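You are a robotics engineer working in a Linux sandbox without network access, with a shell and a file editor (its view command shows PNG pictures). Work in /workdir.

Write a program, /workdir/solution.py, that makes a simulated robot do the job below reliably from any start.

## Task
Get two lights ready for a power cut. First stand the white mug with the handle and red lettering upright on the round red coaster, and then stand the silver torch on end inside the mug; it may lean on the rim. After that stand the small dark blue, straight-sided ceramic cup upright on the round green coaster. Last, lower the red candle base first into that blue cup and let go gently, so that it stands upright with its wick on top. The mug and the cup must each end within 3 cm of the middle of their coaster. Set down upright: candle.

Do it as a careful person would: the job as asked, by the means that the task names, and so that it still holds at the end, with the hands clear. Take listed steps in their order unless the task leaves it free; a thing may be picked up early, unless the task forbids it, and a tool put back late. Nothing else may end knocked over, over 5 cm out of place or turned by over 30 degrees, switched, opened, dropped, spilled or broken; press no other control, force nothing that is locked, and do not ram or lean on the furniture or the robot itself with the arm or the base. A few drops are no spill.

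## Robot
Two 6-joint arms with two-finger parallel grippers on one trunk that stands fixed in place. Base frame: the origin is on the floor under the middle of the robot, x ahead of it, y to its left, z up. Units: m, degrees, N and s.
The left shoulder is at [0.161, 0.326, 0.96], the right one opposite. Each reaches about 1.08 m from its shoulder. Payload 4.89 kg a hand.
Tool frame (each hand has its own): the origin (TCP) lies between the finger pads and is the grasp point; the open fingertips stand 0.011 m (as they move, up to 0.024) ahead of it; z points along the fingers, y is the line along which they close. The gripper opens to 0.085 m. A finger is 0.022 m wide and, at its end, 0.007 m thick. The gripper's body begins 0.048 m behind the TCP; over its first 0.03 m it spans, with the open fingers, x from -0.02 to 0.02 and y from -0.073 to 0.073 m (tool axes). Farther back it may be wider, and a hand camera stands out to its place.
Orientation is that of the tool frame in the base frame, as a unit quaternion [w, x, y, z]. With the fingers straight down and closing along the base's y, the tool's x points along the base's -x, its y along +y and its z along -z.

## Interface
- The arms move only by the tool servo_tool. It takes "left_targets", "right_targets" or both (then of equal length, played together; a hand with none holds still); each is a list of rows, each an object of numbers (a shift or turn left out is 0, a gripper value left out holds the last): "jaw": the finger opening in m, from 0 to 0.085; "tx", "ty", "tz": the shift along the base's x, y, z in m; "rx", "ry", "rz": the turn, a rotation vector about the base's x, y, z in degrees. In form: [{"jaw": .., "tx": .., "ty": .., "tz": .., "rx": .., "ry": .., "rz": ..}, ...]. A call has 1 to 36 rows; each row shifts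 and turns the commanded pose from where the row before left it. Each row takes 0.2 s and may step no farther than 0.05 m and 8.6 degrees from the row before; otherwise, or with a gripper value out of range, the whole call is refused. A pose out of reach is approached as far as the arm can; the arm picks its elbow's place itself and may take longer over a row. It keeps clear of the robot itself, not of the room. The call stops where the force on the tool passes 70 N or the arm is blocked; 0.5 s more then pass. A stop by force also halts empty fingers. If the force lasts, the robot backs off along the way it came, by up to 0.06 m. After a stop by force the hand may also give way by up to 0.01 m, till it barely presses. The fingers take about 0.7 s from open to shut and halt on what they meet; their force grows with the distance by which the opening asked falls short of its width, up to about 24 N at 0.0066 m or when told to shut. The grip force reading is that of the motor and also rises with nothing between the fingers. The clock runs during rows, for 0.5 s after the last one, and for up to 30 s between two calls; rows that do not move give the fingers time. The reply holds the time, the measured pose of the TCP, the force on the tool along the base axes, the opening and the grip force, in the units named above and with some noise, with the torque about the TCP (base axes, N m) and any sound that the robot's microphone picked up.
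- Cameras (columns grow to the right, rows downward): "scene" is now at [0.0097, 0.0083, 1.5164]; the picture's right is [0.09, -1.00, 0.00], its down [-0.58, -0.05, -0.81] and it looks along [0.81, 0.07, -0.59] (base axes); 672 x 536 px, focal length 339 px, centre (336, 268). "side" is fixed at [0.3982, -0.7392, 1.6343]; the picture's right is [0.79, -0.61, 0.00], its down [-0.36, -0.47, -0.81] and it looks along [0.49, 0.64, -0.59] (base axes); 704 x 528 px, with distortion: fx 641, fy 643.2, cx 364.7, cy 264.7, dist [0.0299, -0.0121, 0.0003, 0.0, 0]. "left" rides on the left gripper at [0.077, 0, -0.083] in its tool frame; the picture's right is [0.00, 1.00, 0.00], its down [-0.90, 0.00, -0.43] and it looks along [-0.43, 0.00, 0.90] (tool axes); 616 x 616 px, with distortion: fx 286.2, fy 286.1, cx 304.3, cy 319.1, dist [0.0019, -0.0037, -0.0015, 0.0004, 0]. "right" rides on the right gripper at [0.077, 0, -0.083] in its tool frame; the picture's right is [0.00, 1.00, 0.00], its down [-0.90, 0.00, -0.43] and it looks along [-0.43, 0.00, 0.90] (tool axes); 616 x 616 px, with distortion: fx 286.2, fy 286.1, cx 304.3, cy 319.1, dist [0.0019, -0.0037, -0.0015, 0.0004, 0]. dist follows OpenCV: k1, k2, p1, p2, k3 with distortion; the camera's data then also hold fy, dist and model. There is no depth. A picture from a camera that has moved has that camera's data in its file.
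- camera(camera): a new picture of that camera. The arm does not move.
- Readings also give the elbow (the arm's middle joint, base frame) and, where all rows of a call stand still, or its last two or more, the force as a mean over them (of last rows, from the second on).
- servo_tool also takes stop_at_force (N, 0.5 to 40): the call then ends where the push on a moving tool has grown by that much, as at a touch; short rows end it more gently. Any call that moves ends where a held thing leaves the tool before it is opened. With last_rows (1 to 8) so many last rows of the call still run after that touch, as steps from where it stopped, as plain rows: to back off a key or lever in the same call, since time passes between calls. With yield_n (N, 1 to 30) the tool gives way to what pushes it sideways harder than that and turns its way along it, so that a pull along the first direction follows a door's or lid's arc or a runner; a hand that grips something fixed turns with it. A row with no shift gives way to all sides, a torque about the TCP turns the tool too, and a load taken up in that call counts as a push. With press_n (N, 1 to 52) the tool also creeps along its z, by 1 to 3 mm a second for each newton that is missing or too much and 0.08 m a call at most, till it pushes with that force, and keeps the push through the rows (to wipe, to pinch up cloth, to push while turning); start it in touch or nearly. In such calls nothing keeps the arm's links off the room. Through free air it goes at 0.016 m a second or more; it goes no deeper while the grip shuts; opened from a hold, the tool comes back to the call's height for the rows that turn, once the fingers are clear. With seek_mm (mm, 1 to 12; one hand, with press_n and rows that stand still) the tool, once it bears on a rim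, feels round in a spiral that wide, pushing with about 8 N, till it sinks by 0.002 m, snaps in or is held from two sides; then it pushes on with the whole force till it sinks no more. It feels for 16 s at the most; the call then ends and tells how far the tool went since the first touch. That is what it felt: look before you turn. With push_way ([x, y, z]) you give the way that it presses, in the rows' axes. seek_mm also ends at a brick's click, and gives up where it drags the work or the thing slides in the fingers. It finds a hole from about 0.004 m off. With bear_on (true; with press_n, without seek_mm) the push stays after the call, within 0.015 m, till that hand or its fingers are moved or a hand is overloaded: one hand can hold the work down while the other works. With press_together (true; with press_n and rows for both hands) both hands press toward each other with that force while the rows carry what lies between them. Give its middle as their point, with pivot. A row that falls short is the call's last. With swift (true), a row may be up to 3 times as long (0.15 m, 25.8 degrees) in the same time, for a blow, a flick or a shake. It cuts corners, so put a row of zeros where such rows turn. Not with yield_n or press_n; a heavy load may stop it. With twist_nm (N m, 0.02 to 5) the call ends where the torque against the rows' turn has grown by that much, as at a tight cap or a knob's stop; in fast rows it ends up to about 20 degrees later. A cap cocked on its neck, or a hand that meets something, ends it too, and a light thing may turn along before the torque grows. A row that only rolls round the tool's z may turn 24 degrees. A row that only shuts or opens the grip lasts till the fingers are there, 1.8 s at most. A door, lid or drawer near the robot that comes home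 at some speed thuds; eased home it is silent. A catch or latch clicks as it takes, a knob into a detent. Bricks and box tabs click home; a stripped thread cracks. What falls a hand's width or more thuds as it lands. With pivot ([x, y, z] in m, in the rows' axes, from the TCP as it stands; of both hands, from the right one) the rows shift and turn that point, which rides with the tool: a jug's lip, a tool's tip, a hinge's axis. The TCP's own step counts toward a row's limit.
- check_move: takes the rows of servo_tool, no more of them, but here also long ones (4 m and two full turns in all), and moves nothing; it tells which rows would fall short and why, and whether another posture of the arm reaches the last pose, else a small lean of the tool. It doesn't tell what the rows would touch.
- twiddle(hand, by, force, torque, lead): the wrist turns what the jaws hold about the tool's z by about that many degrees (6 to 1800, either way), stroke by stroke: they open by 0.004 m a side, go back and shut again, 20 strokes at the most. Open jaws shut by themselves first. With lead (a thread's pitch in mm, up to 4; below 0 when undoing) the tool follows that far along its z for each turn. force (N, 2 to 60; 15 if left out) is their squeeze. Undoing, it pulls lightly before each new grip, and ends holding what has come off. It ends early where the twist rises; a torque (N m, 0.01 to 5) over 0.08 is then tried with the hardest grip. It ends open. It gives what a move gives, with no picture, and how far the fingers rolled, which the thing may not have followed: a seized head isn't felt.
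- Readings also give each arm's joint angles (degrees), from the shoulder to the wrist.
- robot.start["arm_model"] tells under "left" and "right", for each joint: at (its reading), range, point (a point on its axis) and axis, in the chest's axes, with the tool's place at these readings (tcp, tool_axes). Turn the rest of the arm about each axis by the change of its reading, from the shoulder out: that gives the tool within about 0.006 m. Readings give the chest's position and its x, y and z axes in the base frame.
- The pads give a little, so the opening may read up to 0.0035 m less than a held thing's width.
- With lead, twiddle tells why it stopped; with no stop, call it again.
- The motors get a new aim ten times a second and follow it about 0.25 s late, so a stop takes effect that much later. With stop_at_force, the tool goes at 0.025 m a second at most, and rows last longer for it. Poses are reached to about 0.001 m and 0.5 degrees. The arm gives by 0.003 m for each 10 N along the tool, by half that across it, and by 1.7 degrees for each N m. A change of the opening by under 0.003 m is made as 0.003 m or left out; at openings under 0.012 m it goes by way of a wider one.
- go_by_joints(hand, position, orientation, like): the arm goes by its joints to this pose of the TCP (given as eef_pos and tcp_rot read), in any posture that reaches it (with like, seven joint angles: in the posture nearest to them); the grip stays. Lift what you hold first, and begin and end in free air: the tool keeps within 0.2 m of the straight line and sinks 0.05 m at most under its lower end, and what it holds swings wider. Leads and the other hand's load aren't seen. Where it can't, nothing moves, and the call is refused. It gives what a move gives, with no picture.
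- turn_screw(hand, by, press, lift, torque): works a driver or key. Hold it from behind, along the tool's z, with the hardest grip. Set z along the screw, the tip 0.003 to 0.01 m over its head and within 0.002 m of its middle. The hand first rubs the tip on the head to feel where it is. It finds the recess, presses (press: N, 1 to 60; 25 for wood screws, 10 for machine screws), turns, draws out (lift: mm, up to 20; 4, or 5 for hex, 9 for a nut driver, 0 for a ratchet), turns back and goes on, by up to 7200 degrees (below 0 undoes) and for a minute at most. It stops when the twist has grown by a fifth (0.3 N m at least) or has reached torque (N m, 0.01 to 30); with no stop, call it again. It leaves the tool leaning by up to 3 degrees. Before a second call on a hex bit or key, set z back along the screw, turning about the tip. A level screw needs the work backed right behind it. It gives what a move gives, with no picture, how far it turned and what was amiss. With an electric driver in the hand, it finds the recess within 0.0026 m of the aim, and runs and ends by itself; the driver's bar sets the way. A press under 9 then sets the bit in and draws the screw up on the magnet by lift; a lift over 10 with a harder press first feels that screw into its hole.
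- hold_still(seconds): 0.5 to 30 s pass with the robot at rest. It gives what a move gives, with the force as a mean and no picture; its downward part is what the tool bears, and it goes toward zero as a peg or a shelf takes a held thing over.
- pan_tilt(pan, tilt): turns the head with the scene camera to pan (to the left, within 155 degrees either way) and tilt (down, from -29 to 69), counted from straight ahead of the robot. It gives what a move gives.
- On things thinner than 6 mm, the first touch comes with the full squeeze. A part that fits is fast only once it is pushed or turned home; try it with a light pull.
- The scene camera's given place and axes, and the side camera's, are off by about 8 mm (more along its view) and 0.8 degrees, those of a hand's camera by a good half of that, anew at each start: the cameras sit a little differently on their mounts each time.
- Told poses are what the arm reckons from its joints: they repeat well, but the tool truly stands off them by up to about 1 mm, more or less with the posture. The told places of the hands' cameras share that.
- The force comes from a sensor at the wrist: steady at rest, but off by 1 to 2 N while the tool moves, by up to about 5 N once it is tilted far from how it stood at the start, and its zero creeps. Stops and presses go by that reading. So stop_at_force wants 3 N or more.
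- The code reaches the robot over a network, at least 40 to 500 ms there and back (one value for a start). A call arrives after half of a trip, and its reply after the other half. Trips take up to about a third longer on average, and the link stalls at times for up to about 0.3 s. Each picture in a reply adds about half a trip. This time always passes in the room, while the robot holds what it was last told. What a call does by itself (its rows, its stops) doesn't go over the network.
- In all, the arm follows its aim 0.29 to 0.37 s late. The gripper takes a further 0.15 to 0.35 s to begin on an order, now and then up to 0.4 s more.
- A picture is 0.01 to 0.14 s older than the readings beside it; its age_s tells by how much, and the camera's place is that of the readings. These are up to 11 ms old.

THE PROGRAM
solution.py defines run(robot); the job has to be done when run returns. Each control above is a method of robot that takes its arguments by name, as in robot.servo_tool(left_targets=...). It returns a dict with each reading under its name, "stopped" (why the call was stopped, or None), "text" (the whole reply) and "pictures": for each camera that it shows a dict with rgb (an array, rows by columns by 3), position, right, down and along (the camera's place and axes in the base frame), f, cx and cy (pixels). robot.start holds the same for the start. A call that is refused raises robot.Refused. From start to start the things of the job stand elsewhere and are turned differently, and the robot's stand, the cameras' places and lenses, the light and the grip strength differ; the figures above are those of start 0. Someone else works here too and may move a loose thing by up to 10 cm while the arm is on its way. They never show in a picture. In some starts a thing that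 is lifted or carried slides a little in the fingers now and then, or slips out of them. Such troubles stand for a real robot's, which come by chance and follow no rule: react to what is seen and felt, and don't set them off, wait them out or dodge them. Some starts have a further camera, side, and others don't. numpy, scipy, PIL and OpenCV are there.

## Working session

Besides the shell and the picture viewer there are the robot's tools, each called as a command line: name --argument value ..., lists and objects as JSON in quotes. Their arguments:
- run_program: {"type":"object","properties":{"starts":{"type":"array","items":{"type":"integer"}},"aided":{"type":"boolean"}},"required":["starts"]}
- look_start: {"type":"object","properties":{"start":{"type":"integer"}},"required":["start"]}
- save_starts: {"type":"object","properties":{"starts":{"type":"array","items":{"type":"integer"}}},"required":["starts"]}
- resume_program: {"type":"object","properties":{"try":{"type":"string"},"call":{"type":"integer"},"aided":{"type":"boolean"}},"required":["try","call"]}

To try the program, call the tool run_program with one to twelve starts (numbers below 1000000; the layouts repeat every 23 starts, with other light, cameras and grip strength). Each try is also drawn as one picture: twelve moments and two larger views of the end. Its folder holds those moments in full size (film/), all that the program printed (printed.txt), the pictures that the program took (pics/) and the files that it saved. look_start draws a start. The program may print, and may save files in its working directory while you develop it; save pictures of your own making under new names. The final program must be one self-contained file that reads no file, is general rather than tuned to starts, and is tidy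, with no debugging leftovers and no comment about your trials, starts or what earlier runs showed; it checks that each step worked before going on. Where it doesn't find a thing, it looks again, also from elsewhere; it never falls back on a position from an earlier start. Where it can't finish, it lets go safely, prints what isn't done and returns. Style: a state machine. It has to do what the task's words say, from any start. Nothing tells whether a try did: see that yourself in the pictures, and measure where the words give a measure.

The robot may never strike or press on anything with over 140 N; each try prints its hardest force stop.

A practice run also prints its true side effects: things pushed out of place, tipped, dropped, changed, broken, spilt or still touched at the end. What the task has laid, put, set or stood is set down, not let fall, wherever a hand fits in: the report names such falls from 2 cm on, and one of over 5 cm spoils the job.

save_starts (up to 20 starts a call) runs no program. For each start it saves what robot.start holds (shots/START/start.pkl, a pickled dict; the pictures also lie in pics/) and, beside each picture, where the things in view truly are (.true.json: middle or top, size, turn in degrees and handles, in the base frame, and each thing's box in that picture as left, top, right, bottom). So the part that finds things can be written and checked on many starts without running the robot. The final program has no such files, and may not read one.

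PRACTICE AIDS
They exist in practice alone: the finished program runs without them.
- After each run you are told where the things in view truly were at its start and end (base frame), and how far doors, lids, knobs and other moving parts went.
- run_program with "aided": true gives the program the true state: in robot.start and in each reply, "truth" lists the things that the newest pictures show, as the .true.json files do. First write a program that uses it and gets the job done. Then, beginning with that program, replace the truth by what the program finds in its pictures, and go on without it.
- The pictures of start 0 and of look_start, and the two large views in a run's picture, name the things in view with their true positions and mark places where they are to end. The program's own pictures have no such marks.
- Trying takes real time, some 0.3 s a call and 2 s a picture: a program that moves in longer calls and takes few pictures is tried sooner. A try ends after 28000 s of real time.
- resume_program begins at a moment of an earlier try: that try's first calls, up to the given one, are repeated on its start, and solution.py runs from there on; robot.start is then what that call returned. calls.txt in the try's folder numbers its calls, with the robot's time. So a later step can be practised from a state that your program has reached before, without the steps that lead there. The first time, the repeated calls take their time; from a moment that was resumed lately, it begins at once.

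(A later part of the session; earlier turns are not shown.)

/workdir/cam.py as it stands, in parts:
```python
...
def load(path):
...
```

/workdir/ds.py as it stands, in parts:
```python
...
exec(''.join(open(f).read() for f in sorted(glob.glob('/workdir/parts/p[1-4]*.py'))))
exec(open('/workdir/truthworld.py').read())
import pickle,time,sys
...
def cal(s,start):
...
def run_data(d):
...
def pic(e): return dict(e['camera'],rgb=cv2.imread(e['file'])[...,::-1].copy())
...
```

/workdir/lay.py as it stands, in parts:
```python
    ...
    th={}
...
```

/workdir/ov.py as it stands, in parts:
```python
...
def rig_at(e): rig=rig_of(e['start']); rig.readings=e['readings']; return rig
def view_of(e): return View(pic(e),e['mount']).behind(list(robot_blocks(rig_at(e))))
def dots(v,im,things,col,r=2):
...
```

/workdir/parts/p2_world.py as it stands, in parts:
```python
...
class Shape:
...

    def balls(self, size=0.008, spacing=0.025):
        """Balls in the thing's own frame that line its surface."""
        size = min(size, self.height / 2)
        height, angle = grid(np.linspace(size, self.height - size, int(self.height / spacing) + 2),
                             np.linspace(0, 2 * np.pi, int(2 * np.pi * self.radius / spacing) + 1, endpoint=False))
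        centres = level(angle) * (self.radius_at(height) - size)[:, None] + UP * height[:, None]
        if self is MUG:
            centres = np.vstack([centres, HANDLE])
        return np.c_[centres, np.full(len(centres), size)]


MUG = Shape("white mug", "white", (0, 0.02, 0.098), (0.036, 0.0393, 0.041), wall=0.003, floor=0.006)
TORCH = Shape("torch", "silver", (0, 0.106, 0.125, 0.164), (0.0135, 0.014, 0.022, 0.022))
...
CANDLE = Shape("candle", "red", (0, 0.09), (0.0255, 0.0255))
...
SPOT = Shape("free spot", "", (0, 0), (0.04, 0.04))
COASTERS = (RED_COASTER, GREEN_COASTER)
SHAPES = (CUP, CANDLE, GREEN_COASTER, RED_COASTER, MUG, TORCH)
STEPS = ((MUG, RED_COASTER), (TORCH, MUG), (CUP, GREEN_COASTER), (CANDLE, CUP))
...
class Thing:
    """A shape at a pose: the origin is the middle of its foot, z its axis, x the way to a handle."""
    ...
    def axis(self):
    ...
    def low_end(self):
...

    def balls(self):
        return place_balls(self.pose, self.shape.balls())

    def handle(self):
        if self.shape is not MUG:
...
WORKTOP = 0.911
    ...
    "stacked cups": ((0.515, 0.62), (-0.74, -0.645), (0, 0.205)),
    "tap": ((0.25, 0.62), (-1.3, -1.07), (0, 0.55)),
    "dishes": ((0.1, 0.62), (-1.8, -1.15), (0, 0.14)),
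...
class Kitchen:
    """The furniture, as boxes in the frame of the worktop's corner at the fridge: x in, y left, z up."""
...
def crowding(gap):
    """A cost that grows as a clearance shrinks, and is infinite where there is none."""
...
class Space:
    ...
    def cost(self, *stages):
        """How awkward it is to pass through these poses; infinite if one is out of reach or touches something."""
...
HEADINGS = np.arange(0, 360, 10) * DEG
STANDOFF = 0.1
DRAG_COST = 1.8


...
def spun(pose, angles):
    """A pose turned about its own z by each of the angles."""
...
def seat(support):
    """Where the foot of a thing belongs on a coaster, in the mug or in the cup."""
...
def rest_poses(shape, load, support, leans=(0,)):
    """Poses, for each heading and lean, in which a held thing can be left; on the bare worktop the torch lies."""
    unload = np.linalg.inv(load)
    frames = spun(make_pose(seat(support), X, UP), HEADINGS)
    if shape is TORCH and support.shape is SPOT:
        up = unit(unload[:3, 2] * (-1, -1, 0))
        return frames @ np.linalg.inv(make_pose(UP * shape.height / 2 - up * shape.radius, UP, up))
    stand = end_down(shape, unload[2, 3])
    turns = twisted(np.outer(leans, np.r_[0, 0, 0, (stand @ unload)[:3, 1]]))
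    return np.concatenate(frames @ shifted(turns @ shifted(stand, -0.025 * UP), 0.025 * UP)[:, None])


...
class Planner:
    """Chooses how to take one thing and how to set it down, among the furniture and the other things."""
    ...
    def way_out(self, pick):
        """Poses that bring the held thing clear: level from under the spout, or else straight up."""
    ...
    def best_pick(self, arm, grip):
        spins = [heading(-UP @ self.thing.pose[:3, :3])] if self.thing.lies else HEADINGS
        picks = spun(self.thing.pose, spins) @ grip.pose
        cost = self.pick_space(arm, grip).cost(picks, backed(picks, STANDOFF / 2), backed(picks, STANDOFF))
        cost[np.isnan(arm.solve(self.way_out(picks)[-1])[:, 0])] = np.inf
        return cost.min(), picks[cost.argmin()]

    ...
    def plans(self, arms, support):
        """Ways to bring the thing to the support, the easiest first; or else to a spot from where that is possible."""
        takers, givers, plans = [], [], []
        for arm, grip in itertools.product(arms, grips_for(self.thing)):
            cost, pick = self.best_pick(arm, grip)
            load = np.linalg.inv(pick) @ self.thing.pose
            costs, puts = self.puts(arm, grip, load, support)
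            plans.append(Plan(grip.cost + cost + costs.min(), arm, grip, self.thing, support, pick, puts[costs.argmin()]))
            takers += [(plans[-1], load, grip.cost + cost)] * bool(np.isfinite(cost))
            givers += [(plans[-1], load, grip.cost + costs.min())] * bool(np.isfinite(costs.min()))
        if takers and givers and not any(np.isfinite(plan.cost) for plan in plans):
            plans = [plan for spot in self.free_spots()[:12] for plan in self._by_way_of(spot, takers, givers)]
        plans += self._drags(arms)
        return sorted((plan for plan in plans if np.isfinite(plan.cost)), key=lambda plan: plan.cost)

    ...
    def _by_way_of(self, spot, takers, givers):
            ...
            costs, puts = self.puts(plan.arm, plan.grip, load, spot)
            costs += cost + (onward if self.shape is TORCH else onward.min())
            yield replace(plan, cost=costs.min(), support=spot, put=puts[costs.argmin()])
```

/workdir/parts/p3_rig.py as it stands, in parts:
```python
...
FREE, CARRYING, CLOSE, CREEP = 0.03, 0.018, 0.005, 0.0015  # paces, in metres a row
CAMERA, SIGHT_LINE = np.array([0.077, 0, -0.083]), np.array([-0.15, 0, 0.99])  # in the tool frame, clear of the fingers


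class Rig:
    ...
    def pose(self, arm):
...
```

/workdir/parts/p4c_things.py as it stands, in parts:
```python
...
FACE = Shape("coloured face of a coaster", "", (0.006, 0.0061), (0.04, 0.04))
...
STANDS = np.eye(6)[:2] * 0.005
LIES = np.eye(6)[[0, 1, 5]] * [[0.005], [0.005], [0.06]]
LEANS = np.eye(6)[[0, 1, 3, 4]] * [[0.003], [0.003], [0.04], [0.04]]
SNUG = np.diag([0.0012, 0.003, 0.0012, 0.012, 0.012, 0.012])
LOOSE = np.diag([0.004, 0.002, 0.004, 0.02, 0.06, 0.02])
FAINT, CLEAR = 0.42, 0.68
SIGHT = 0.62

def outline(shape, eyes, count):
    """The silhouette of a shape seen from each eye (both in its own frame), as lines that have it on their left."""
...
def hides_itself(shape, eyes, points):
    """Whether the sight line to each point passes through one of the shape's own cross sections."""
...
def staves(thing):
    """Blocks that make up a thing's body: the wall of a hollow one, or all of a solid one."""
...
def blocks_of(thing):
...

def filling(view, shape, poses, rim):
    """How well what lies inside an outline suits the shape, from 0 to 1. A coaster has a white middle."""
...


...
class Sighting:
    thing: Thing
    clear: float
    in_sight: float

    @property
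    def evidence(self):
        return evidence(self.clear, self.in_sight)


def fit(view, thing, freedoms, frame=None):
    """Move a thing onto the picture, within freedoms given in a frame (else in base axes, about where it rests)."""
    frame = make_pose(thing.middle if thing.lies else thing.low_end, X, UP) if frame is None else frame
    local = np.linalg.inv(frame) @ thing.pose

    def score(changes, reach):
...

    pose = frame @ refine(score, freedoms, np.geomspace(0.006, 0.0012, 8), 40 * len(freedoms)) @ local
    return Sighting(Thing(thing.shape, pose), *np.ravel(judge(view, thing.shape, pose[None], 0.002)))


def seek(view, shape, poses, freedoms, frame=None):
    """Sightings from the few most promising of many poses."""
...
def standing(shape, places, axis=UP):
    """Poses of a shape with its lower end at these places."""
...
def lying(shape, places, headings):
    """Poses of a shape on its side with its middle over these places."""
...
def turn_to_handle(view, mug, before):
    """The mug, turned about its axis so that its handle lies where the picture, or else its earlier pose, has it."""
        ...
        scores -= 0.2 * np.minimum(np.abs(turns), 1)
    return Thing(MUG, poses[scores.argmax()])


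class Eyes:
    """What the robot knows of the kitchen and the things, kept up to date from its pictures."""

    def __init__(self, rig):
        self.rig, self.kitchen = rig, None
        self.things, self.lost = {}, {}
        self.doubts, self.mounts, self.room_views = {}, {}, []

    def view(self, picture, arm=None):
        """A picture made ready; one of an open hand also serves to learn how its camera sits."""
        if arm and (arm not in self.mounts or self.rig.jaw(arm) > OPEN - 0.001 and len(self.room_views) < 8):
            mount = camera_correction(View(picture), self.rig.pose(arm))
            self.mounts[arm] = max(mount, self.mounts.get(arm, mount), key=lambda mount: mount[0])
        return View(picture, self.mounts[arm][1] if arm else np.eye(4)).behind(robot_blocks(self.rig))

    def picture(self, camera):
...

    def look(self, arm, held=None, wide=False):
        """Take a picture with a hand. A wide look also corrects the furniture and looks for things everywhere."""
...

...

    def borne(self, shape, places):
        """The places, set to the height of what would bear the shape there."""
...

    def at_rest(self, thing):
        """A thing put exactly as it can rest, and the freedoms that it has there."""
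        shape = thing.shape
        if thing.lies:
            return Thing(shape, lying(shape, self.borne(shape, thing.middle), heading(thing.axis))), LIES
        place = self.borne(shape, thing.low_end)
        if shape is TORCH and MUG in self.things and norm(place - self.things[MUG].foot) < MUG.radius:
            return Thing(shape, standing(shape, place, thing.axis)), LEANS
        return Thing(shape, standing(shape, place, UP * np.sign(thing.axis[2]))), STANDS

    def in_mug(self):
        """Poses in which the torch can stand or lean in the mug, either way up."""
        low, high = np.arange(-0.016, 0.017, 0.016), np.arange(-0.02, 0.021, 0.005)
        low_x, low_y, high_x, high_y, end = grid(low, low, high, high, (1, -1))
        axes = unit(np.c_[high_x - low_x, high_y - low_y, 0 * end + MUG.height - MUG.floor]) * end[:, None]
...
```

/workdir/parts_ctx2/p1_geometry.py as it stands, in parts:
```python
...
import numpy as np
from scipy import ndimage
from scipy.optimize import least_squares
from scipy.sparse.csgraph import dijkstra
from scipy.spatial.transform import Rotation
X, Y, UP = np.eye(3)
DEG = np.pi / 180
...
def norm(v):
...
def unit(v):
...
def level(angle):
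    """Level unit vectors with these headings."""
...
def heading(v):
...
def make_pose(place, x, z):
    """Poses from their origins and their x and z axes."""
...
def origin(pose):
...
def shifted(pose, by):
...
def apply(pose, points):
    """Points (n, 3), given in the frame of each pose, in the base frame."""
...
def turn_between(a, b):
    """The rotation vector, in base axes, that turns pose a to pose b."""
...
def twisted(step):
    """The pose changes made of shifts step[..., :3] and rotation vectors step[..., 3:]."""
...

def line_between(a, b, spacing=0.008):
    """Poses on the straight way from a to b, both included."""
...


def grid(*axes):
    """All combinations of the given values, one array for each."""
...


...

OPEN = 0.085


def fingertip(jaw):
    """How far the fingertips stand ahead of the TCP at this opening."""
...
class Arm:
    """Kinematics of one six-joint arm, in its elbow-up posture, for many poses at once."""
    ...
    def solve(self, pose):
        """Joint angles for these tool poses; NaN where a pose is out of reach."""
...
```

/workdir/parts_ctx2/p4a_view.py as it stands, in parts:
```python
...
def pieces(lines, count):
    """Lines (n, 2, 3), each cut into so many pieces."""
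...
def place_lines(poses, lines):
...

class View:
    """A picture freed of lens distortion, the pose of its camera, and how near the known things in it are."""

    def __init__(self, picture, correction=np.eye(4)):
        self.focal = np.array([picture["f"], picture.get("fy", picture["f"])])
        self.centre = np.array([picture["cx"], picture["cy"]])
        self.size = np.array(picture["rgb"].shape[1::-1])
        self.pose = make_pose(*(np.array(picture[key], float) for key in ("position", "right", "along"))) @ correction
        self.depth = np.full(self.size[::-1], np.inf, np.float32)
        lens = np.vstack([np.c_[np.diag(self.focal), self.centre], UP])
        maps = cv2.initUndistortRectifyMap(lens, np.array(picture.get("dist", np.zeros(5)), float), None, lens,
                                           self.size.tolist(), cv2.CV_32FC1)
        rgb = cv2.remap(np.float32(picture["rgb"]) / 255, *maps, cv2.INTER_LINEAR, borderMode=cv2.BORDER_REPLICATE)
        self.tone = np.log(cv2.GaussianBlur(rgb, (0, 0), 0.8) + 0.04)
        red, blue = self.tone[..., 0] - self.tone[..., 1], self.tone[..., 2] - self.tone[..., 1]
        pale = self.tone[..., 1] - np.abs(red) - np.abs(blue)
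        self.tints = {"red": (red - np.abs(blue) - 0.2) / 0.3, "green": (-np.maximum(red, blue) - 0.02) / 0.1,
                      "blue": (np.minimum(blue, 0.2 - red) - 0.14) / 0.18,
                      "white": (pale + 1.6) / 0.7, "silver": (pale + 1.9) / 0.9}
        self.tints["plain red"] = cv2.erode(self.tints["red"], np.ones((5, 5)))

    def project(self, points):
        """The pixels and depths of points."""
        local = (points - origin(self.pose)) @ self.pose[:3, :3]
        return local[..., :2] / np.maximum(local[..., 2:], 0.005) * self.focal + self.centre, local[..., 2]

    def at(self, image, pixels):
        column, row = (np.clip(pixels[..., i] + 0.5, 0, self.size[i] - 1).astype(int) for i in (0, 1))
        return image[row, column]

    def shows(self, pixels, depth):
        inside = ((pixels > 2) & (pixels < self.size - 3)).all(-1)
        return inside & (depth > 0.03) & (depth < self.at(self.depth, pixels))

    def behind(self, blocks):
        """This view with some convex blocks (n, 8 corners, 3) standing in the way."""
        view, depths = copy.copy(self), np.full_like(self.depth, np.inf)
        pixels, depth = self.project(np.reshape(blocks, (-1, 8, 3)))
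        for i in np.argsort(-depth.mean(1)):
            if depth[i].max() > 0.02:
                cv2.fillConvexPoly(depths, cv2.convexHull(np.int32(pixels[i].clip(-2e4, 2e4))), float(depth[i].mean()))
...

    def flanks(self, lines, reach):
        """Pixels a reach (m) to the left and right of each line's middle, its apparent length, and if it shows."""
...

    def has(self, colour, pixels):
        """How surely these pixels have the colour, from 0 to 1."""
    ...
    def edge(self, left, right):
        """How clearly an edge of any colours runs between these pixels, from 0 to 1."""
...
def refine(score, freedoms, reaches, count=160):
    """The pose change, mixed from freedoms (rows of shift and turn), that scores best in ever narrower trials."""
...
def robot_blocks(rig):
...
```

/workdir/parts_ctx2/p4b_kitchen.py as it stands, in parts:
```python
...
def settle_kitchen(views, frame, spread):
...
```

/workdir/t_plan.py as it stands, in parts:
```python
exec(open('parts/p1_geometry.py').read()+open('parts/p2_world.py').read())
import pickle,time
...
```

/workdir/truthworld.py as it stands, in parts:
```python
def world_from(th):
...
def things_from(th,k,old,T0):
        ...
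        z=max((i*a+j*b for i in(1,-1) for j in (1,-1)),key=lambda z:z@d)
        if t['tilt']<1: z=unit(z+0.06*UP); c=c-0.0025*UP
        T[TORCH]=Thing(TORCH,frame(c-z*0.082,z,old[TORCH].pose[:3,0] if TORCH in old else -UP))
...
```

View /workdir/view/a.png

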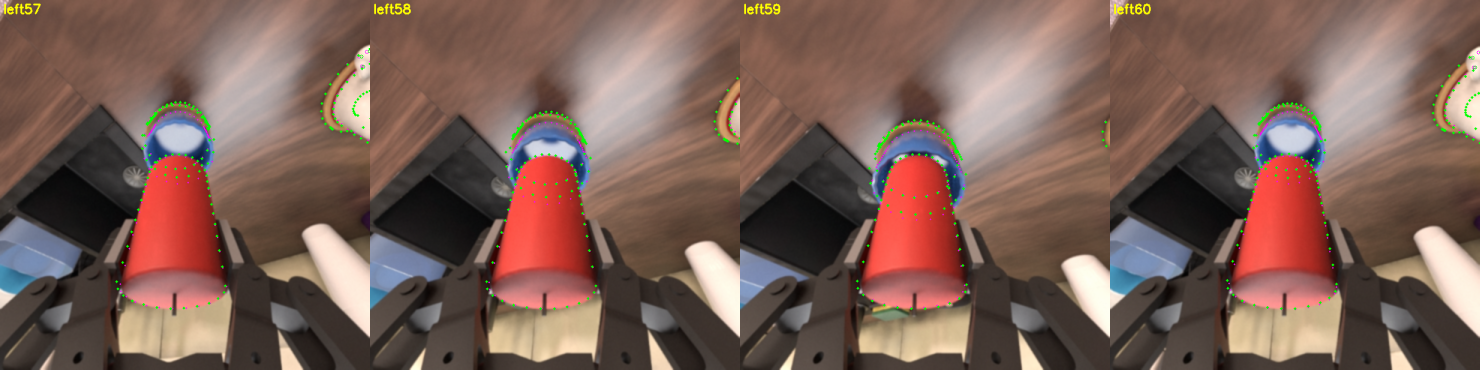

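```bash
cd /workdir; cp -r parts parts_ctx3; python - <<'EOF'
import re
p='parts/p4a_view.py'; s=open(p).read()
old=s[s.index('class View:'):s.index('    def project(self, points):')]
new='''class View:
    """A picture freed of lens distortion and colour cast, its camera's pose, and how near the known things in it are."""

    def __init__(self, picture, correction=np.eye(4), robot=()):
        self.focal = np.array([picture["f"], picture.get("fy", picture["f"])])
        self.centre = np.array([picture["cx"], picture["cy"]])
        self.size = np.array(picture["rgb"].shape[1::-1])
        self.pose = make_pose(*(np.array(picture[key], float) for key in ("position", "right", "along"))) @ correction
        self.depth = self._depth_of(robot)
        lens = np.vstack([np.c_[np.diag(self.focal), self.centre], UP])
        maps = cv2.initUndistortRectifyMap(lens, np.array(picture.get("dist", np.zeros(5)), float), None, lens,
                                           self.size.tolist(), cv2.CV_32FC1)
        rgb = cv2.remap(np.float32(picture["rgb"]) / 255, *maps, cv2.INTER_LINEAR, borderMode=cv2.BORDER_REPLICATE)
        rgb, gripper = cv2.GaussianBlur(rgb, (0, 0), 0.8), self.depth < 0.1
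        if gripper.any():
            grey = np.median(rgb[gripper], 0) + 0.01
            rgb *= grey[1] / grey
        self.tone = np.log(rgb + 0.04)
        red, blue = self.tone[..., 0] - self.tone[..., 1], self.tone[..., 2] - self.tone[..., 1]
        pale = self.tone[..., 1] - np.abs(red) - np.abs(blue)
        self.tints = {"red": (red - np.abs(blue) - 0.2) / 0.3, "green": (-np.maximum(red, blue) - 0.02) / 0.1,
                      "blue": (np.minimum(blue, 0.2 - red) - 0.14) / 0.18,
                      "white": (pale + 1.6) / 0.7, "silver": (pale + 1.9) / 0.9}
        self.tints["plain red"] = cv2.erode(self.tints["red"], np.ones((5, 5)))

    def _depth_of(self, blocks):
        depths = np.full(self.size[::-1], np.inf, np.float32)
        pixels, depth = self.project(np.reshape(blocks, (-1, 8, 3)))
        for i in np.argsort(-depth.mean(1)):
            if depth[i].max() > 0.02:
                cv2.fillConvexPoly(depths, cv2.convexHull(np.int32(pixels[i].clip(-2e4, 2e4))), float(depth[i].mean()))
        return depths

    def behind(self, blocks):
        """This view with some convex blocks (n, 8 corners, 3) standing in the way."""
        view = copy.copy(self)
        view.depth = np.minimum(self.depth, self._depth_of(blocks))
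        return view

'''
s=s.replace(old,new)
old=s[s.index('    def behind(self, blocks):',s.index('def shows')):s.index('    def flanks(')]
s=s.replace(old,'')
open(p,'w').write(s)
p='parts/p4c_things.py'; s=open(p).read()
s=s.replace("return View(picture, self.mounts[arm][1] if arm else np.eye(4)).behind(robot_blocks(self.rig))","return View(picture, self.mounts[arm][1] if arm else np.eye(4), robot_blocks(self.rig))")
open(p,'w').write(s)
s=open('ov.py').read().replace("View(pic(e),e['mount']).behind(list(robot_blocks(rig_at(e))))","View(pic(e),e['mount'] if 'mount' in e else e['corr'],robot_blocks(rig_at(e)))"); open('ov.py','w').write(s)
s=open('truthworld.py').read()
s=s.replace("        if t['tilt']<1: z=","        if c[2]<0.937: z=max((i*level(np.array(t['yaw']*DEG)) for i in(1,-1)),key=lambda z:z@d)\n        if c[2]<0.937: z="); open('truthworld.py','w').write(s)
EOF
cat > ev.py <<'EOF'
# evaluate fit variants: ev.py variantfile shapes(comma) [step]
exec(open('ov.py').read().split("if __name__")[0])
from multiprocessing import Pool
VARS={'base':{}}
exec(open(sys.argv[1]).read())
SH=[s for s in SHAPES if any(w in s.name for w in sys.argv[2].split(','))]; STEP=int(sys.argv[3]) if len(sys.argv)>3 else 2
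BASE=dict(globals())
def one(d):
    out=[]; L=run_data(d); rng=np.random.default_rng(1)
    for e in L[::STEP]:
        if e['cam']=='scene' or not e['truth']: continue
        T=e['T']; v=None
        for sh in SH:
            t=T[sh]
            if e['held']==sh.name or (t.lean>0.05 and not t.lies) or t.low_end[2]>0.96 or (sh is TORCH and not t.lies): continue
            if sh in COASTERS and any(norm(o.foot-t.foot)<0.03 for o in T.values() if o is not t): continue
            if v is None: v=view_of(e)
            rel=origin(v.pose)-t.middle
            if norm(rel)>0.55 or origin(v.pose)[2]<0.925: continue
            w=v.behind([b for o in T.values() if o is not t for b in blocks_of(o)])
            if BASE['judge'](w,sh,t.pose[None],0.004)[1][0]<0.35: continue
            a=rng.uniform(0,6.3); r=dict(run=d,pic=e['cam']+str(e['index']),sh=sh.name,dist=norm(rel),elev=np.arcsin(unit(rel)[2])/DEG,state=e['state'])
            for name,g in VARS.items():
                globals().update({k:BASE[k] for gg in VARS.values() for k in gg if k in BASE}); globals().update(g)
                fr=LIES if t.lies else STANDS
                s=fit(w,Thing(sh,shifted(t.pose,level(np.array(a))*0.004)),fr); s2=fit(w,Thing(sh,shifted(t.pose,level(np.array(a))*0.06)),fr)
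                r[name]=(norm(s.thing.middle-t.middle)*1000,s.clear,s.in_sight,s2.clear if s2.in_sight>0.5 and norm(s2.thing.middle-t.middle)>0.02 else np.nan,((s.thing.middle-t.middle)@unit(rel*(1,1,0)))*1000)
            out.append(r)
    return out
if __name__=='__main__':
    runs=sorted(glob.glob('runs/00[78]_start*')+glob.glob('runs/01[01]_start*'))
    for d in runs: cal(int(d.split('start')[-1]),pickle.load(open(d+'/log.pkl','rb'))['start']) if int(d.split('start')[-1]) not in _CAL else 0
    with Pool(2) as p: rows=sum(p.map(one,runs),[])
    pickle.dump(rows,open('ev.pkl','wb'))
    for sh in SH:
        for name in VARS:
            for lab,sel in (('near',lambda r:r['dist']<0.27),('far',lambda r:r['dist']>=0.27)):
                A=np.array([r[name] for r in rows if r['sh']==sh.name and sel(r)])
                if len(A): print('%-13s %-6s %-4s n=%3d'%(sh.name,name,lab,len(A)),'err',np.percentile(A[:,0],[50,90,98]).round(1),'bias %.1f'%np.median(A[:,4]),'clear',np.percentile(A[:,1],[2,10,50]),'absent',np.nanpercentile(A[:,3],[50,90,98]))
EOF
cat > v1.py <<'EOF'
def mk(edge_w,rim_w):
    def judge(view, shape, poses, reach, count=10, inside_too=True):
        eyes = ((origin(view.pose) - origin(poses))[:, None] @ poses[:, :3, :3])[:, 0]
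        form = FACE if shape in COASTERS else shape
        lines = outline(form, eyes, count)
        inner, outer, length, seen = view.flanks(place_lines(poses, lines), reach)
        length = length * ~hides_itself(form, eyes, lines.mean(2)) + 1e-9
        if shape in (MUG, TORCH):
            clear = 1.5 * view.edge(inner, outer)
        else:
            step = view.at(view.tints[shape.colour], inner) - view.at(view.tints[shape.colour], outer)
            clear = 1.15 * view.has(shape.colour, inner) * step / (np.abs(step) + 0.5)
            if edge_w: clear=np.maximum(clear,edge_w*view.edge(inner,outer)*(1-view.has(shape.colour,outer)))
        if shape.wall and rim_w:
            ring=level(np.linspace(0,2*np.pi,2*count+5))*(shape.radius-shape.wall)+UP*shape.height
            a,b,l2,s2=view.flanks(place_lines(poses,np.stack([ring[:-1],ring[1:]],1)),min(reach,0.002))
            l2=l2*rim_w*np.clip((eyes[:,2:]-shape.height)/norm(eyes)[:,None]*4-0.5,0,1)
            clear=np.hstack([clear,1.5*view.edge(a,b)]); length=np.hstack([length,l2]); seen=np.hstack([seen,s2])
        weight = seen * length / length.sum(-1, keepdims=True)
        clear = (weight * clear).sum(-1) / (weight.sum(-1) + 1e-6)
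        return clear * (filling(view, shape, poses, lines[:, :, 0]) if inside_too else 1), weight.sum(-1)
    return dict(judge=judge)
VARS.update(edge=mk(0.9,0),rim=mk(0,1),both=mk(0.9,1))
EOF
time python ev.py v1.py cup,mug 2
```

```text
blue cup      base   near n=107 err [1.9 5.2 6.2] bias -1.1 clear [0.67 0.73 0.84] absent [0.11 0.18 0.26]
blue cup      base   far  n=134 err [2.7 6.1 9.5] bias -1.3 clear [0.65 0.75 0.86] absent [0.09 0.2  0.32]
blue cup      edge   near n=107 err [1.6 5.1 6. ] bias -0.9 clear [0.73 0.76 0.85] absent [0.17 0.26 0.34]
blue cup      edge   far  n=134 err [ 2.7  6.1 10.3] bias -1.6 clear [0.7  0.77 0.86] absent [0.18 0.32 0.4 ]
blue cup      rim    near n=107 err [1.3 2.4 3.2] bias -0.7 clear [0.67 0.73 0.88] absent [0.12 0.2  0.25]
blue cup      rim    far  n=134 err [3.  5.9 9.1] bias -1.9 clear [0.66 0.77 0.89] absent [0.14 0.25 0.37]
blue cup      both   near n=107 err [1.  2.4 3.3] bias -0.5 clear [0.74 0.79 0.89] absent [0.18 0.26 0.31]
blue cup      both   far  n=134 err [ 2.8  6.  10.5] bias -1.6 clear [0.72 0.79 0.9 ] absent [0.2  0.33 0.38]
white mug     base   near n=122 err [1.5 3.4 6.4] bias -0.9 clear [0.46 0.74 0.95] absent [0.19 0.43 0.5 ]
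white mug     base   far  n=115 err [ 2.6  6.2 11.6] bias -1.0 clear [0.55 0.68 0.89] absent [0.13 0.39 0.55]
white mug     edge   near n=122 err [1.5 3.4 6.4] bias -0.9 clear [0.46 0.74 0.95] absent [0.19 0.43 0.5 ]
white mug     edge   far  n=115 err [ 2.6  6.2 11.6] bias -1.0 clear [0.55 0.68 0.89] absent [0.13 0.39 0.55]
white mug     rim    near n=122 err [1.6 3.7 6.4] bias -1.1 clear [0.52 0.77 0.94] absent [0.19 0.43 0.5 ]
white mug     rim    far  n=115 err [ 2.9  6.4 11.6] bias -1.5 clear [0.53 0.68 0.88] absent [0.13 0.45 0.55]
white mug     both   near n=122 err [1.6 3.7 6.4] bias -1.1 clear [0.52 0.77 0.94] absent [0.19 0.43 0.5 ]
white mug     both   far  n=115 err [ 2.9  6.4 11.6] bias -1.5 clear [0.53 0.68 0.88] absent [0.13 0.45 0.55]
real	1m55.140s
user	3m25.955s
sys	0m2.229s
```

```bash
cd /workdir; python - <<'EOF'
import pickle
R=pickle.load(open('/workdir/ev.pkl','rb'))
for r in sorted([r for r in R if r['sh']=='white mug'],key=lambda r:r['both'][1])[:8]: print(r['run'],r['pic'],r['state'],'%.2f %.0f'%(r['dist'],r['elev']),['%.2f'%x for x in r['both']])
print()
for r in sorted([r for r in R if r['sh']=='white mug'],key=lambda r:-r['both'][0])[:6]: print(r['run'],r['pic'],r['state'],'%.2f %.0f'%(r['dist'],r['elev']),['%.2f'%x for x in r['both']])
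EOF
sed -i 's/^VARS.update.*/VARS.update(edge=mk(0.9,0))/' v1.py; python ev.py v1.py candle,coaster,torch 2
```

```text
runs/011_start42 right9 carry 0.23 58 ['0.61', '0.20', '0.45', 'nan', '-0.35']
runs/011_start47 right17 carry 0.22 58 ['1.16', '0.25', '0.39', '0.04', '-0.73']
runs/008_start17 left15 retreat 0.29 65 ['4.63', '0.42', '0.77', 'nan', '4.20']
runs/011_start40 left37 close_in 0.18 42 ['3.85', '0.47', '0.25', '0.23', '2.50']
runs/011_start41 right13 close_in 0.38 -2 ['1.07', '0.52', '0.79', '0.17', '-1.06']
runs/008_start17 left11 close_in 0.35 0 ['1.81', '0.53', '0.73', 'nan', '1.62']
runs/008_start37 left2 approach 0.39 41 ['1.61', '0.54', '1.00', '0.57', '0.12']
runs/008_start37 left6 approach 0.33 41 ['1.49', '0.58', '1.00', '0.16', '-1.06']

runs/011_start51 right20 carry 0.54 7 ['12.69', '0.69', '0.88', 'nan', '-12.44']
runs/011_start46 right27 close_in 0.49 20 ['12.21', '0.93', '0.44', 'nan', '-12.04']
runs/011_start51 right10 close_in 0.41 12 ['11.75', '0.62', '0.58', 'nan', '-10.43']
runs/008_start17 left9 close_in 0.41 12 ['11.23', '0.68', '1.00', '0.41', '-11.23']
runs/011_start46 right31 carry 0.38 22 ['8.78', '0.90', '0.75', '0.02', '-8.74']
runs/011_start46 right33 retreat 0.41 25 ['7.85', '0.95', '0.62', '0.06', '-7.84']
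candle        base   near n= 81 err [1.5 2.9 3.5] bias -0.8 clear [0.68 0.77 0.94] absent [0.  0.1 0.3]
candle        base   far  n= 69 err [2.7 5.4 6.3] bias -2.0 clear [0.32 0.67 0.91] absent [0.   0.1  0.19]
candle        edge   near n= 81 err [1.5 3.  5.1] bias -0.8 clear [0.84 0.87 0.94] absent [0.   0.16 0.34]
candle        edge   far  n= 69 err [2.5 5.4 6.1] bias -2.1 clear [0.3  0.8  0.91] absent [0.   0.14 0.19]
green coaster base   near n= 35 err [1.8 4.  5.2] bias -1.3 clear [0.56 0.88 1.04] absent [0.17 0.22 0.23]
green coaster base   far  n= 54 err [2.4 5.2 7.2] bias -1.4 clear [0.88 0.92 1.03] absent [0.14 0.22 0.27]
green coaster edge   near n= 35 err [2.  4.  5.2] bias -1.4 clear [0.63 0.89 1.04] absent [0.21 0.25 0.36]
green coaster edge   far  n= 54 err [2.4 5.2 7.2] bias -1.4 clear [0.88 0.92 1.03] absent [0.2  0.28 0.3 ]
red coaster   base   near n=  6 err [1.7 2.6 3.1] bias -1.4 clear [0.87 0.88 0.9 ] absent [0.18 0.21 0.21]
red coaster   base   far  n= 17 err [3.3 5.5 6.9] bias -1.7 clear [0.78 0.89 0.94] absent [0.13 0.2  0.26]
red coaster   edge   near n=  6 err [1.7 2.6 3. ] bias -1.4 clear [0.88 0.89 0.9 ] absent [0.19 0.22 0.22]
red coaster   edge   far  n= 17 err [3.2 5.8 7.1] bias -1.7 clear [0.8  0.9  0.94] absent [0.18 0.23 0.31]
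torch         base   near n= 52 err [1.4 3.6 7.6] bias -0.2 clear [0.74 0.79 0.92] absent [0.33 0.53 0.57]
torch         base   far  n= 22 err [2.2 6.1 8.4] bias 0.1 clear [0.66 0.71 0.81] absent [0.31 0.44 0.57]
torch         edge   near n= 52 err [1.4 3.6 7.6] bias -0.2 clear [0.74 0.79 0.92] absent [0.33 0.53 0.57]
torch         edge   far  n= 22 err [2.2 6.1 8.4] bias 0.1 clear [0.66 0.71 0.81] absent [0.31 0.44 0.57]
```

```bash
cd /workdir; cat > t_mc2.py <<'EOF'
exec(open('ds.py').read())
from multiprocessing import Pool
def desc(p):
    cam=apply(p.pick,CAMERA[None])[0][2]-WORKTOP; h=(np.linalg.inv(p.thing.pose)@p.pick)[2,3]
    return '%s%s %.2f t%.0f/%.0f %s cam%.0f%s'%(p.arm.name[0],('H' if h>0.08 else 'T')*(p.thing.shape is TORCH),p.cost,np.arccos(-p.pick[2,2])/DEG,np.arccos(-p.put[2,2])/DEG,'f' if p.put[2,0]>0.01 else ' ',cam*1000,' DRAG' if p.drag else ' SPOT' if p.support.shape is SPOT else '')
def one(s):
    st=pickle.load(open(f'shots/{s}/start.pkl','rb')); k,T=world_from(shot_truth(s)); arms=[Arm(h,st) for h in ('left','right')]; line='%2d'%s
    t=T[TORCH]; T[TORCH]=Thing(TORCH,lying(TORCH,t.middle*(1,1,0)+UP*WORKTOP,heading(t.axis)))
    for shape,sup in STEPS:
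        ps=Planner(k,T,shape).plans(arms,T[sup])
        if shape is TORCH or not ps or ps[0].cost>1.7:
            line+=' | '+shape.name[-3:]+' '+(desc(ps[0]) if ps else 'NONE')
            alt=[p for p in ps if p.put[2,0]<=0.01]
            if ps and shape is TORCH and ps[0].put[2,0]>0.01: line+=' alt '+(desc(alt[0]) if alt else '-')
        p=[q for q in ps if not q.drag]
        T[shape]=Thing(shape,make_pose(seat(T[sup]),(p[0].put@np.linalg.inv(p[0].pick)@T[shape].pose)[:3,0] if p and shape is MUG else -X,UP))
    return line
with Pool(2) as p: print('\n'.join(p.map(one,range(23))))
EOF
time python t_mc2.py
```

```text
 0 | rch rH 0.43 t14/72   cam128
 1 | rch rH 0.24 t22/64   cam134
 2 | rch rH 0.48 t14/72   cam128
 3 | rch rH 0.18 t30/56   cam139
 4 | rch lH 0.56 t6/80   cam119
 5 | rch rH 0.78 t14/18 f cam128 SPOT alt rH 1.26 t14/18   cam91 SPOT
 6 | rch lH 0.54 t14/72   cam128
 7 | rch lH 0.17 t30/56   cam139
 8 | rch rH 0.18 t30/56   cam139
 9 | rch rH 0.16 t30/56   cam139
10 | rch rH 0.21 t22/64   cam134
11 | rch lH 0.16 t30/56   cam139
12 | rch rH 1.23 t22/64   cam134
13 | rch rH 0.28 t22/64   cam134
14 | rch rH 1.21 t6/80   cam119
15 | rch rT 1.97 t46/48   cam135
16 | rch rH 0.14 t30/56   cam139
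17 | rch lH 0.74 t30/56 f cam63 alt lT 2.89 t14/80   cam121
18 | rch rT 2.30 t62/32 f cam-8 alt lT 2.67 t22/72   cam128
19 | rch rH 0.18 t30/56   cam139
20 | rch rH 0.18 t30/56   cam139
21 | rch rH 0.64 t6/80   cam119
22 | rch rH 0.21 t22/64   cam134
real	0m48.025s
user	1m32.791s
sys	0m0.234s
```

```bash
cd /workdir; python - <<'EOF'
def sub(p,pairs):
    s=open(p).read()
    for a,b in pairs:
        if isinstance(a,tuple):
            i=s.index(a[0]); j=s.index(a[1],i); s=s[:i]+b+s[j:]
        else:
            assert s.count(a)==1,(p,a,s.count(a)); s=s.replace(a,b)
    open(p,'w').write(s)
open('edit.py','w').write('''def sub(p,pairs):
    s=open(p).read()
    for a,b in pairs:
        if isinstance(a,tuple):
            i=s.index(a[0]); j=s.index(a[1],i) if a[1] else len(s); s=s[:i]+b+s[j:]
        else:
            assert s.count(a)==1,(p,a,s.count(a)); s=s.replace(a,b)
    open(p,'w').write(s)
''')
exec(open('edit.py').read())
sub('parts/p1_geometry.py',[("from scipy import ndimage\nfrom scipy.optimize import least_squares\n",""),
(('def line_between(','def grid('),'''def between(a, b, share):
    """The poses at these shares of the straight way from a to b."""
    step = np.multiply.outer(share, np.r_[origin(b) - origin(a), turn_between(a, b)])
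    return shifted(twisted(step) @ shifted(a, -origin(a)), origin(a))


def line_between(a, b, spacing=0.008):
    """Poses all along the straight way from a to b."""
    length = max(norm(origin(b) - origin(a)), 0.2 * norm(turn_between(a, b)))
    return between(a, b, np.linspace(0, 1, int(length / spacing) + 2))


'''),
("OPEN = 0.085\n","OPEN = 0.085\nCAMERA = np.array([0.077, 0, -0.083])  # in the tool frame\nSIGHT_LINE = np.array([-0.15, 0, 0.99])  # from that camera, clear of the fingers\n")])
sub('parts/p3_rig.py',[("CAMERA, SIGHT_LINE = np.array([0.077, 0, -0.083]), np.array([-0.15, 0, 0.99])  # in the tool frame, clear of the fingers\n","")])
sub('parts/p2_world.py',[
('''    def balls(self, size=0.008, spacing=0.025):
        """Balls in the thing's own frame that line its surface."""
        size = min(size, self.height / 2)
''','''    def balls(self):
        """Balls in the thing's own frame that line its surface."""
        size, spacing = 0.008, 0.025
'''),
('''    "tap": (''','''    "sachets": ((0.05, 0.29), (-0.5, -0.34), (0, 0)),
    "sink": ((0.105, 0.55), (-1.8, -0.882), (0, 0)),
    "tap": ('''),
("DRAG_COST = 1.8\n","DRAG_COST, DETOUR_COST = 1.8, 1.0\n"),
('''        cost[np.isnan(arm.solve(self.way_out(picks)[-1])[:, 0])] = np.inf
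''','''        cost += crowding(apply(picks, CAMERA[None])[:, 0, 2] - WORKTOP - 0.02)
        cost[np.isnan(arm.solve(self.way_out(picks)[-1])[:, 0])] = np.inf
'''),
('''"""Ways to bring the thing to the support, the easiest first; or else to a spot from where that is possible."""''','''"""Ways to bring the thing to the support, or first to a spot from where that is easier; the easiest first."""'''),
('''        if takers and givers and not any(np.isfinite(plan.cost) for plan in plans):
            plans = [plan''','''        if takers and givers and min(plan.cost for plan in plans) > DETOUR_COST + 0.7:
            plans += [plan'''),
("costs += cost + (onward","costs += DETOUR_COST + cost + (onward"),
('''    """Poses, for each heading and lean, in which a held thing can be left; on the bare worktop the torch lies."""''',
 '''    """Poses, for each heading and lean, in which a held thing can be left.

    On the bare worktop the torch is laid down, and so is a candle that is held by its base.
    """'''),
("    if shape is TORCH and support.shape is SPOT:\n","    if support.shape is SPOT and (shape is TORCH or shape is CANDLE and unload[2, 2] > 0):\n"),
])
sub('parts/p4c_things.py',[
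("FAINT, CLEAR = 0.42, 0.68\n","FAINT, FAIR, CLEAR, PLAIN = 0.42, 0.58, 0.68, 0.8\n"),
(('def judge(','def filling('),'''def judge(view, shape, poses, reach, count=10, inside_too=True):
    """For each pose, how clearly the shape shows where it is in sight, and what share of its edges is."""
    eyes = ((origin(view.pose) - origin(poses))[:, None] @ poses[:, :3, :3])[:, 0]
    form = FACE if shape in COASTERS else shape
    lines = outline(form, eyes, count)
    inner, outer, length, seen = view.flanks(place_lines(poses, lines), reach)
    length = length * ~hides_itself(form, eyes, lines.mean(2)) + 1e-9
    clear = 1.5 * view.edge(inner, outer)
    if shape not in (MUG, TORCH):
        step = view.at(view.tints[shape.colour], inner) - view.at(view.tints[shape.colour], outer)
        clear = np.maximum(1.15 * view.has(shape.colour, inner) * step / (np.abs(step) + 0.5),
                           0.6 * clear * (1 - view.has(shape.colour, outer)))
    if shape.wall:
        ring = level(np.linspace(0, 2 * np.pi, 2 * count + 5)) * (shape.radius - shape.wall) + UP * shape.height
        inner, outer, more, shows = view.flanks(place_lines(poses, np.stack([ring[:-1], ring[1:]], 1)), min(reach, 0.002))
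        from_above = np.clip(4 * (eyes[:, 2:] - shape.height) / norm(eyes)[:, None] - 0.5, 0, 1)
        clear, length, seen = np.c_[clear, 1.5 * view.edge(inner, outer)], np.c_[length, more * from_above], np.c_[seen, shows]
    weight = seen * length / length.sum(-1, keepdims=True)
    clear = (weight * clear).sum(-1) / (weight.sum(-1) + 1e-6)
    return clear * (filling(view, shape, poses, lines[:, :, 0]) if inside_too else 1), weight.sum(-1)


'''),
('''    in_sight: float

    @property
    def evidence(self):
        return evidence(self.clear, self.in_sight)
''','''    in_sight: float
    distance: float

    @property
    def evidence(self):
        return evidence(self.clear, self.in_sight)

    @property
    def doubt(self):
        """About how far the place may be off."""
        return (0.001 + 0.025 * self.distance ** 2) / max(self.in_sight, 0.1) ** 2
'''),
('''    pose = frame @ refine(score, freedoms, np.geomspace(0.006, 0.0012, 8), 40 * len(freedoms)) @ local
    return Sighting(Thing(thing.shape, pose), *np.ravel(judge(view, thing.shape, pose[None], 0.002)))
''','''    pose = frame @ refine(score, freedoms, np.geomspace(0.006, 0.0012, 8), 40 * len(freedoms)) @ local
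    return Sighting(Thing(thing.shape, pose), *np.ravel(judge(view, thing.shape, pose[None], 0.002)),
                    norm(thing.middle - origin(view.pose)))
'''),
('''    return Thing(MUG, poses[scores.argmax()])

''','''    return Thing(MUG, poses[scores.argmax()])


def turn_to_wick(view, candle):
    """The candle, turned end for end if the thin dark line of a wick shows more plainly at its other end."""
    ends = [candle.pose, candle.pose @ make_pose(UP * CANDLE.height, X, -UP)]
    offsets = np.stack(grid(*[np.linspace(-0.003, 0.003, 13)] * 2, (-0.002, 0, 0.002)), -1)
    wicks = pieces([(UP * (CANDLE.height + 0.002), UP * (CANDLE.height + 0.009))], 5) + offsets[:, None, None]
    scores = []
    for pose in ends:
        left, right, _, seen = view.behind(staves(candle)).flanks(apply(pose, wicks), 0.0022)
        sides, middle = np.minimum(*(view.at(view.tone[..., 0], side) for side in (left, right))), (left + right) / 2
        scores.append((seen * (sides - view.at(view.tone[..., 0], middle))).mean(-1).max())
    return Thing(CANDLE, ends[int(scores[1] > scores[0] + 0.15)])

'''),
('''    """What the robot knows of the kitchen and the things, kept up to date from its pictures."""
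''','''    """What the robot knows of the kitchen and the things, kept up to date from its pictures.

    A thing is unsure while it waits for a picture to confirm it, and lost once a wide look has missed it as well.
    """
'''),
("        self.things, self.lost = {}, {}\n","        self.things, self.lost, self.unsure = {}, {}, set()\n"),
(('    def look(self, arm, held','    def borne('),'''    def look(self, arm, watched=None, held=None, wide=False):
        """Take a picture with a hand. A watched thing is sought if it is not in its place; a wide look watches all."""
        view = self.view(self.picture(arm.name), arm)
        if wide and len(self.room_views) < 8:
            self.room_views.append(view)
            self.kitchen = Kitchen(settle_kitchen(self.room_views, self.kitchen.frame, 0.012))
        for shape in sorted(SHAPES, key=lambda shape: shape is not held):
            others = [block for other in self.things.values() if other.shape is not shape for block in blocks_of(other)]
            open_view = view.behind(others)
            if shape is held:
                self.follow_held(open_view, self.things[shape], self.rig.pose(arm))
            elif shape in self.things:
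                self.follow(open_view, self.things[shape], wide or shape is watched, wide)
            if wide and shape not in self.things:
                self.find(open_view, shape, origin(view.pose), SIGHT)

    def lose(self, shape):
        self.lost[shape] = self.things.pop(shape)
        self.unsure.discard(shape)

    def release(self, thing, dropped):
        """A thing that leaves the hand has to be seen again; one that was dropped could be anywhere."""
        self.things[thing.shape], self.doubts[thing.shape] = self.at_rest(thing)[0], 0.006
        self.unsure.add(thing.shape)
        if dropped:
            self.lose(thing.shape)

    def note(self, view, thing, turn=True):
        if turn and thing.shape is MUG:
            thing = turn_to_handle(view, thing, self.things.get(MUG))
        if thing.shape is CANDLE and thing.lies:
            thing = turn_to_wick(view, thing)
        self.things[thing.shape] = thing

    def follow_held(self, view, thing, tool):
        """A held thing is taken to sit as it did, unless the picture plainly shows it slid or swung between the pads."""
        def merit(sighting):
            return sighting.evidence - 0.4 * np.arccos(min(sighting.thing.axis @ thing.axis, 1))

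        best = fit(view, thing, SNUG, tool)
        if best.in_sight < 0.5:
            return
        slide = np.arange(-0.04, 0.041, 0.008)
        slips = twisted(np.stack(grid(slide, slide, np.arange(-48, 49, 6) * DEG), -1) @ np.eye(6)[[0, 2, 4]])
        others = seek(view, thing.shape, tool @ slips @ np.linalg.inv(tool) @ best.thing.pose, LOOSE, tool)
        other = max([fit(view, best.thing, LOOSE, tool)] + others, key=merit)
        if other.clear > FAIR and merit(other) > merit(best) + 0.07:
            best = other
        if best.clear > FAINT:
            self.note(view, best.thing, turn=False)

    def follow(self, view, thing, watched, wide):
        """Correct the pose of a thing that should be in sight, or grow unsure of it if it is not there."""
        (thing, freedoms), shape = self.at_rest(thing), thing.shape
        in_sight = judge(view, shape, thing.pose[None], 0.004)[1][0]
        covered = shape in COASTERS and any(norm(other.low_end - thing.foot) < 0.022 and other.shape is not shape
                                            for other in {**self.lost, **self.things}.values())
        if norm(thing.middle - origin(view.pose)) > SIGHT or in_sight < 0.25 or covered:
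            return
        best, was_unsure = fit(view, thing, freedoms), shape in self.unsure
        if freedoms is LEANS and was_unsure:
            best = max([best] + seek(view, shape, self.in_mug(np.sign(thing.axis[2])), LEANS), key=lambda s: s.evidence)
        elif watched and best.clear < PLAIN:
            if self.find(view, shape, thing.middle, SIGHT if wide and was_unsure else 0.14, best.clear + 0.1):
                return
        if best.clear > (FAINT if freedoms is LEANS else FAIR):
            old, new = self.doubts[shape] + 0.001, best.doubt
            moved = best.clear > CLEAR and norm(best.thing.middle - thing.middle) > 3 * np.hypot(old, new)
            share = 1 if moved else old ** 2 / (old ** 2 + new ** 2)
            self.note(view, Thing(shape, between(thing.pose, best.thing.pose, share)), watched and share > 0.3)
            self.doubts[shape] = new if moved else min(self.doubts[shape], new)
            self.unsure -= {shape} if best.in_sight > 0.35 else set()
        elif best.clear < FAINT + 0.1 * (wide and was_unsure) and in_sight > 0.55:
            self.unsure.add(shape)
            if wide and was_unsure:
                self.lose(shape)

    def find(self, view, shape, around, radius, least=0.0):
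        """Look for a shape all round a place. Only a lost thing can have fallen over, onto its end or into the mug."""
        spots, last = self.kitchen.spots(0.011), None if shape in self.things else self.lost.get(shape)
        spots = spots[norm(spots - around) < radius]
        lies = self.things[shape].lies if shape in self.things else shape is TORCH
        sightings = []
        if not lies or last:
            sightings += seek(view, shape, standing(shape, self.borne(shape, spots)), STANDS)
        if lies or last and shape not in COASTERS:
            index, headings = grid(np.arange(len(spots)), HEADINGS)
            sightings += seek(view, shape, lying(shape, spots[index], headings), LIES)
        if shape is TORCH and (not lies or last):
            sightings += seek(view, shape, standing(shape, spots, -UP), STANDS)
        for sighting in sightings:
            sighting.clear *= 1 if sighting.thing.lies == lies else 0.88
        if shape is TORCH and last and MUG in self.things and norm((self.things[MUG].foot - last.middle)[:2]) < 0.1:
            sightings += seek(view, shape, self.in_mug((1, -1)), LEANS)
        sightings = [s for s in sightings if s.clear > max(CLEAR, least) and s.in_sight > 0.45]
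        if sightings:
            best = max(sightings, key=lambda sighting: sighting.evidence)
            self.note(view, best.thing)
            self.doubts[shape] = best.doubt
            (self.unsure.discard if best.clear > PLAIN and best.in_sight > 0.6 else self.unsure.add)(shape)
        return bool(sightings)

'''),
('''        if thing.lies:
            return Thing(shape, lying(shape, self.borne(shape, thing.middle), heading(thing.axis))), LIES
        place = self.borne(shape, thing.low_end)
        if shape is TORCH and MUG in self.things and norm(place - self.things[MUG].foot) < MUG.radius:
            return Thing(shape, standing(shape, place, thing.axis)), LEANS
        return Thing(shape, standing(shape, place, UP * np.sign(thing.axis[2]))), STANDS
''','''        if thing.lies:
            pose, freedoms = lying(shape, self.borne(shape, thing.middle), heading(thing.axis)), LIES
        elif shape is TORCH and MUG in self.things and norm(thing.low_end - self.things[MUG].foot) < MUG.radius:
            off = (thing.low_end - self.things[MUG].foot) * (1, 1, 0)
            place = seat(self.things[MUG]) + unit(off) * min(norm(off), 0.02)
            pose, freedoms = standing(shape, place, thing.axis), LEANS
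        else:
            pose, freedoms = standing(shape, self.borne(shape, thing.low_end), UP * np.sign(thing.axis[2])), STANDS
        return Thing(shape, spun(pose, heading(thing.pose[:3, 0] @ pose[:3, :3]))), freedoms
'''),
('''    def in_mug(self):
        """Poses in which the torch can stand or lean in the mug, either way up."""''','''    def in_mug(self, ends):
        """Poses in which the torch can stand or lean in the mug, head up (1) or down (-1)."""'''),
("grid(low, low, high, high, (1, -1))","grid(low, low, high, high, ends)"),
])
EOF
grep -n "at_rest" parts/*
```

```text
parts/p4c_things.py:233:        self.things[thing.shape], self.doubts[thing.shape] = self.at_rest(thing)[0], 0.006
parts/p4c_things.py:264:        (thing, freedoms), shape = self.at_rest(thing), thing.shape
parts/p4c_things.py:323:    def at_rest(self, thing):
```

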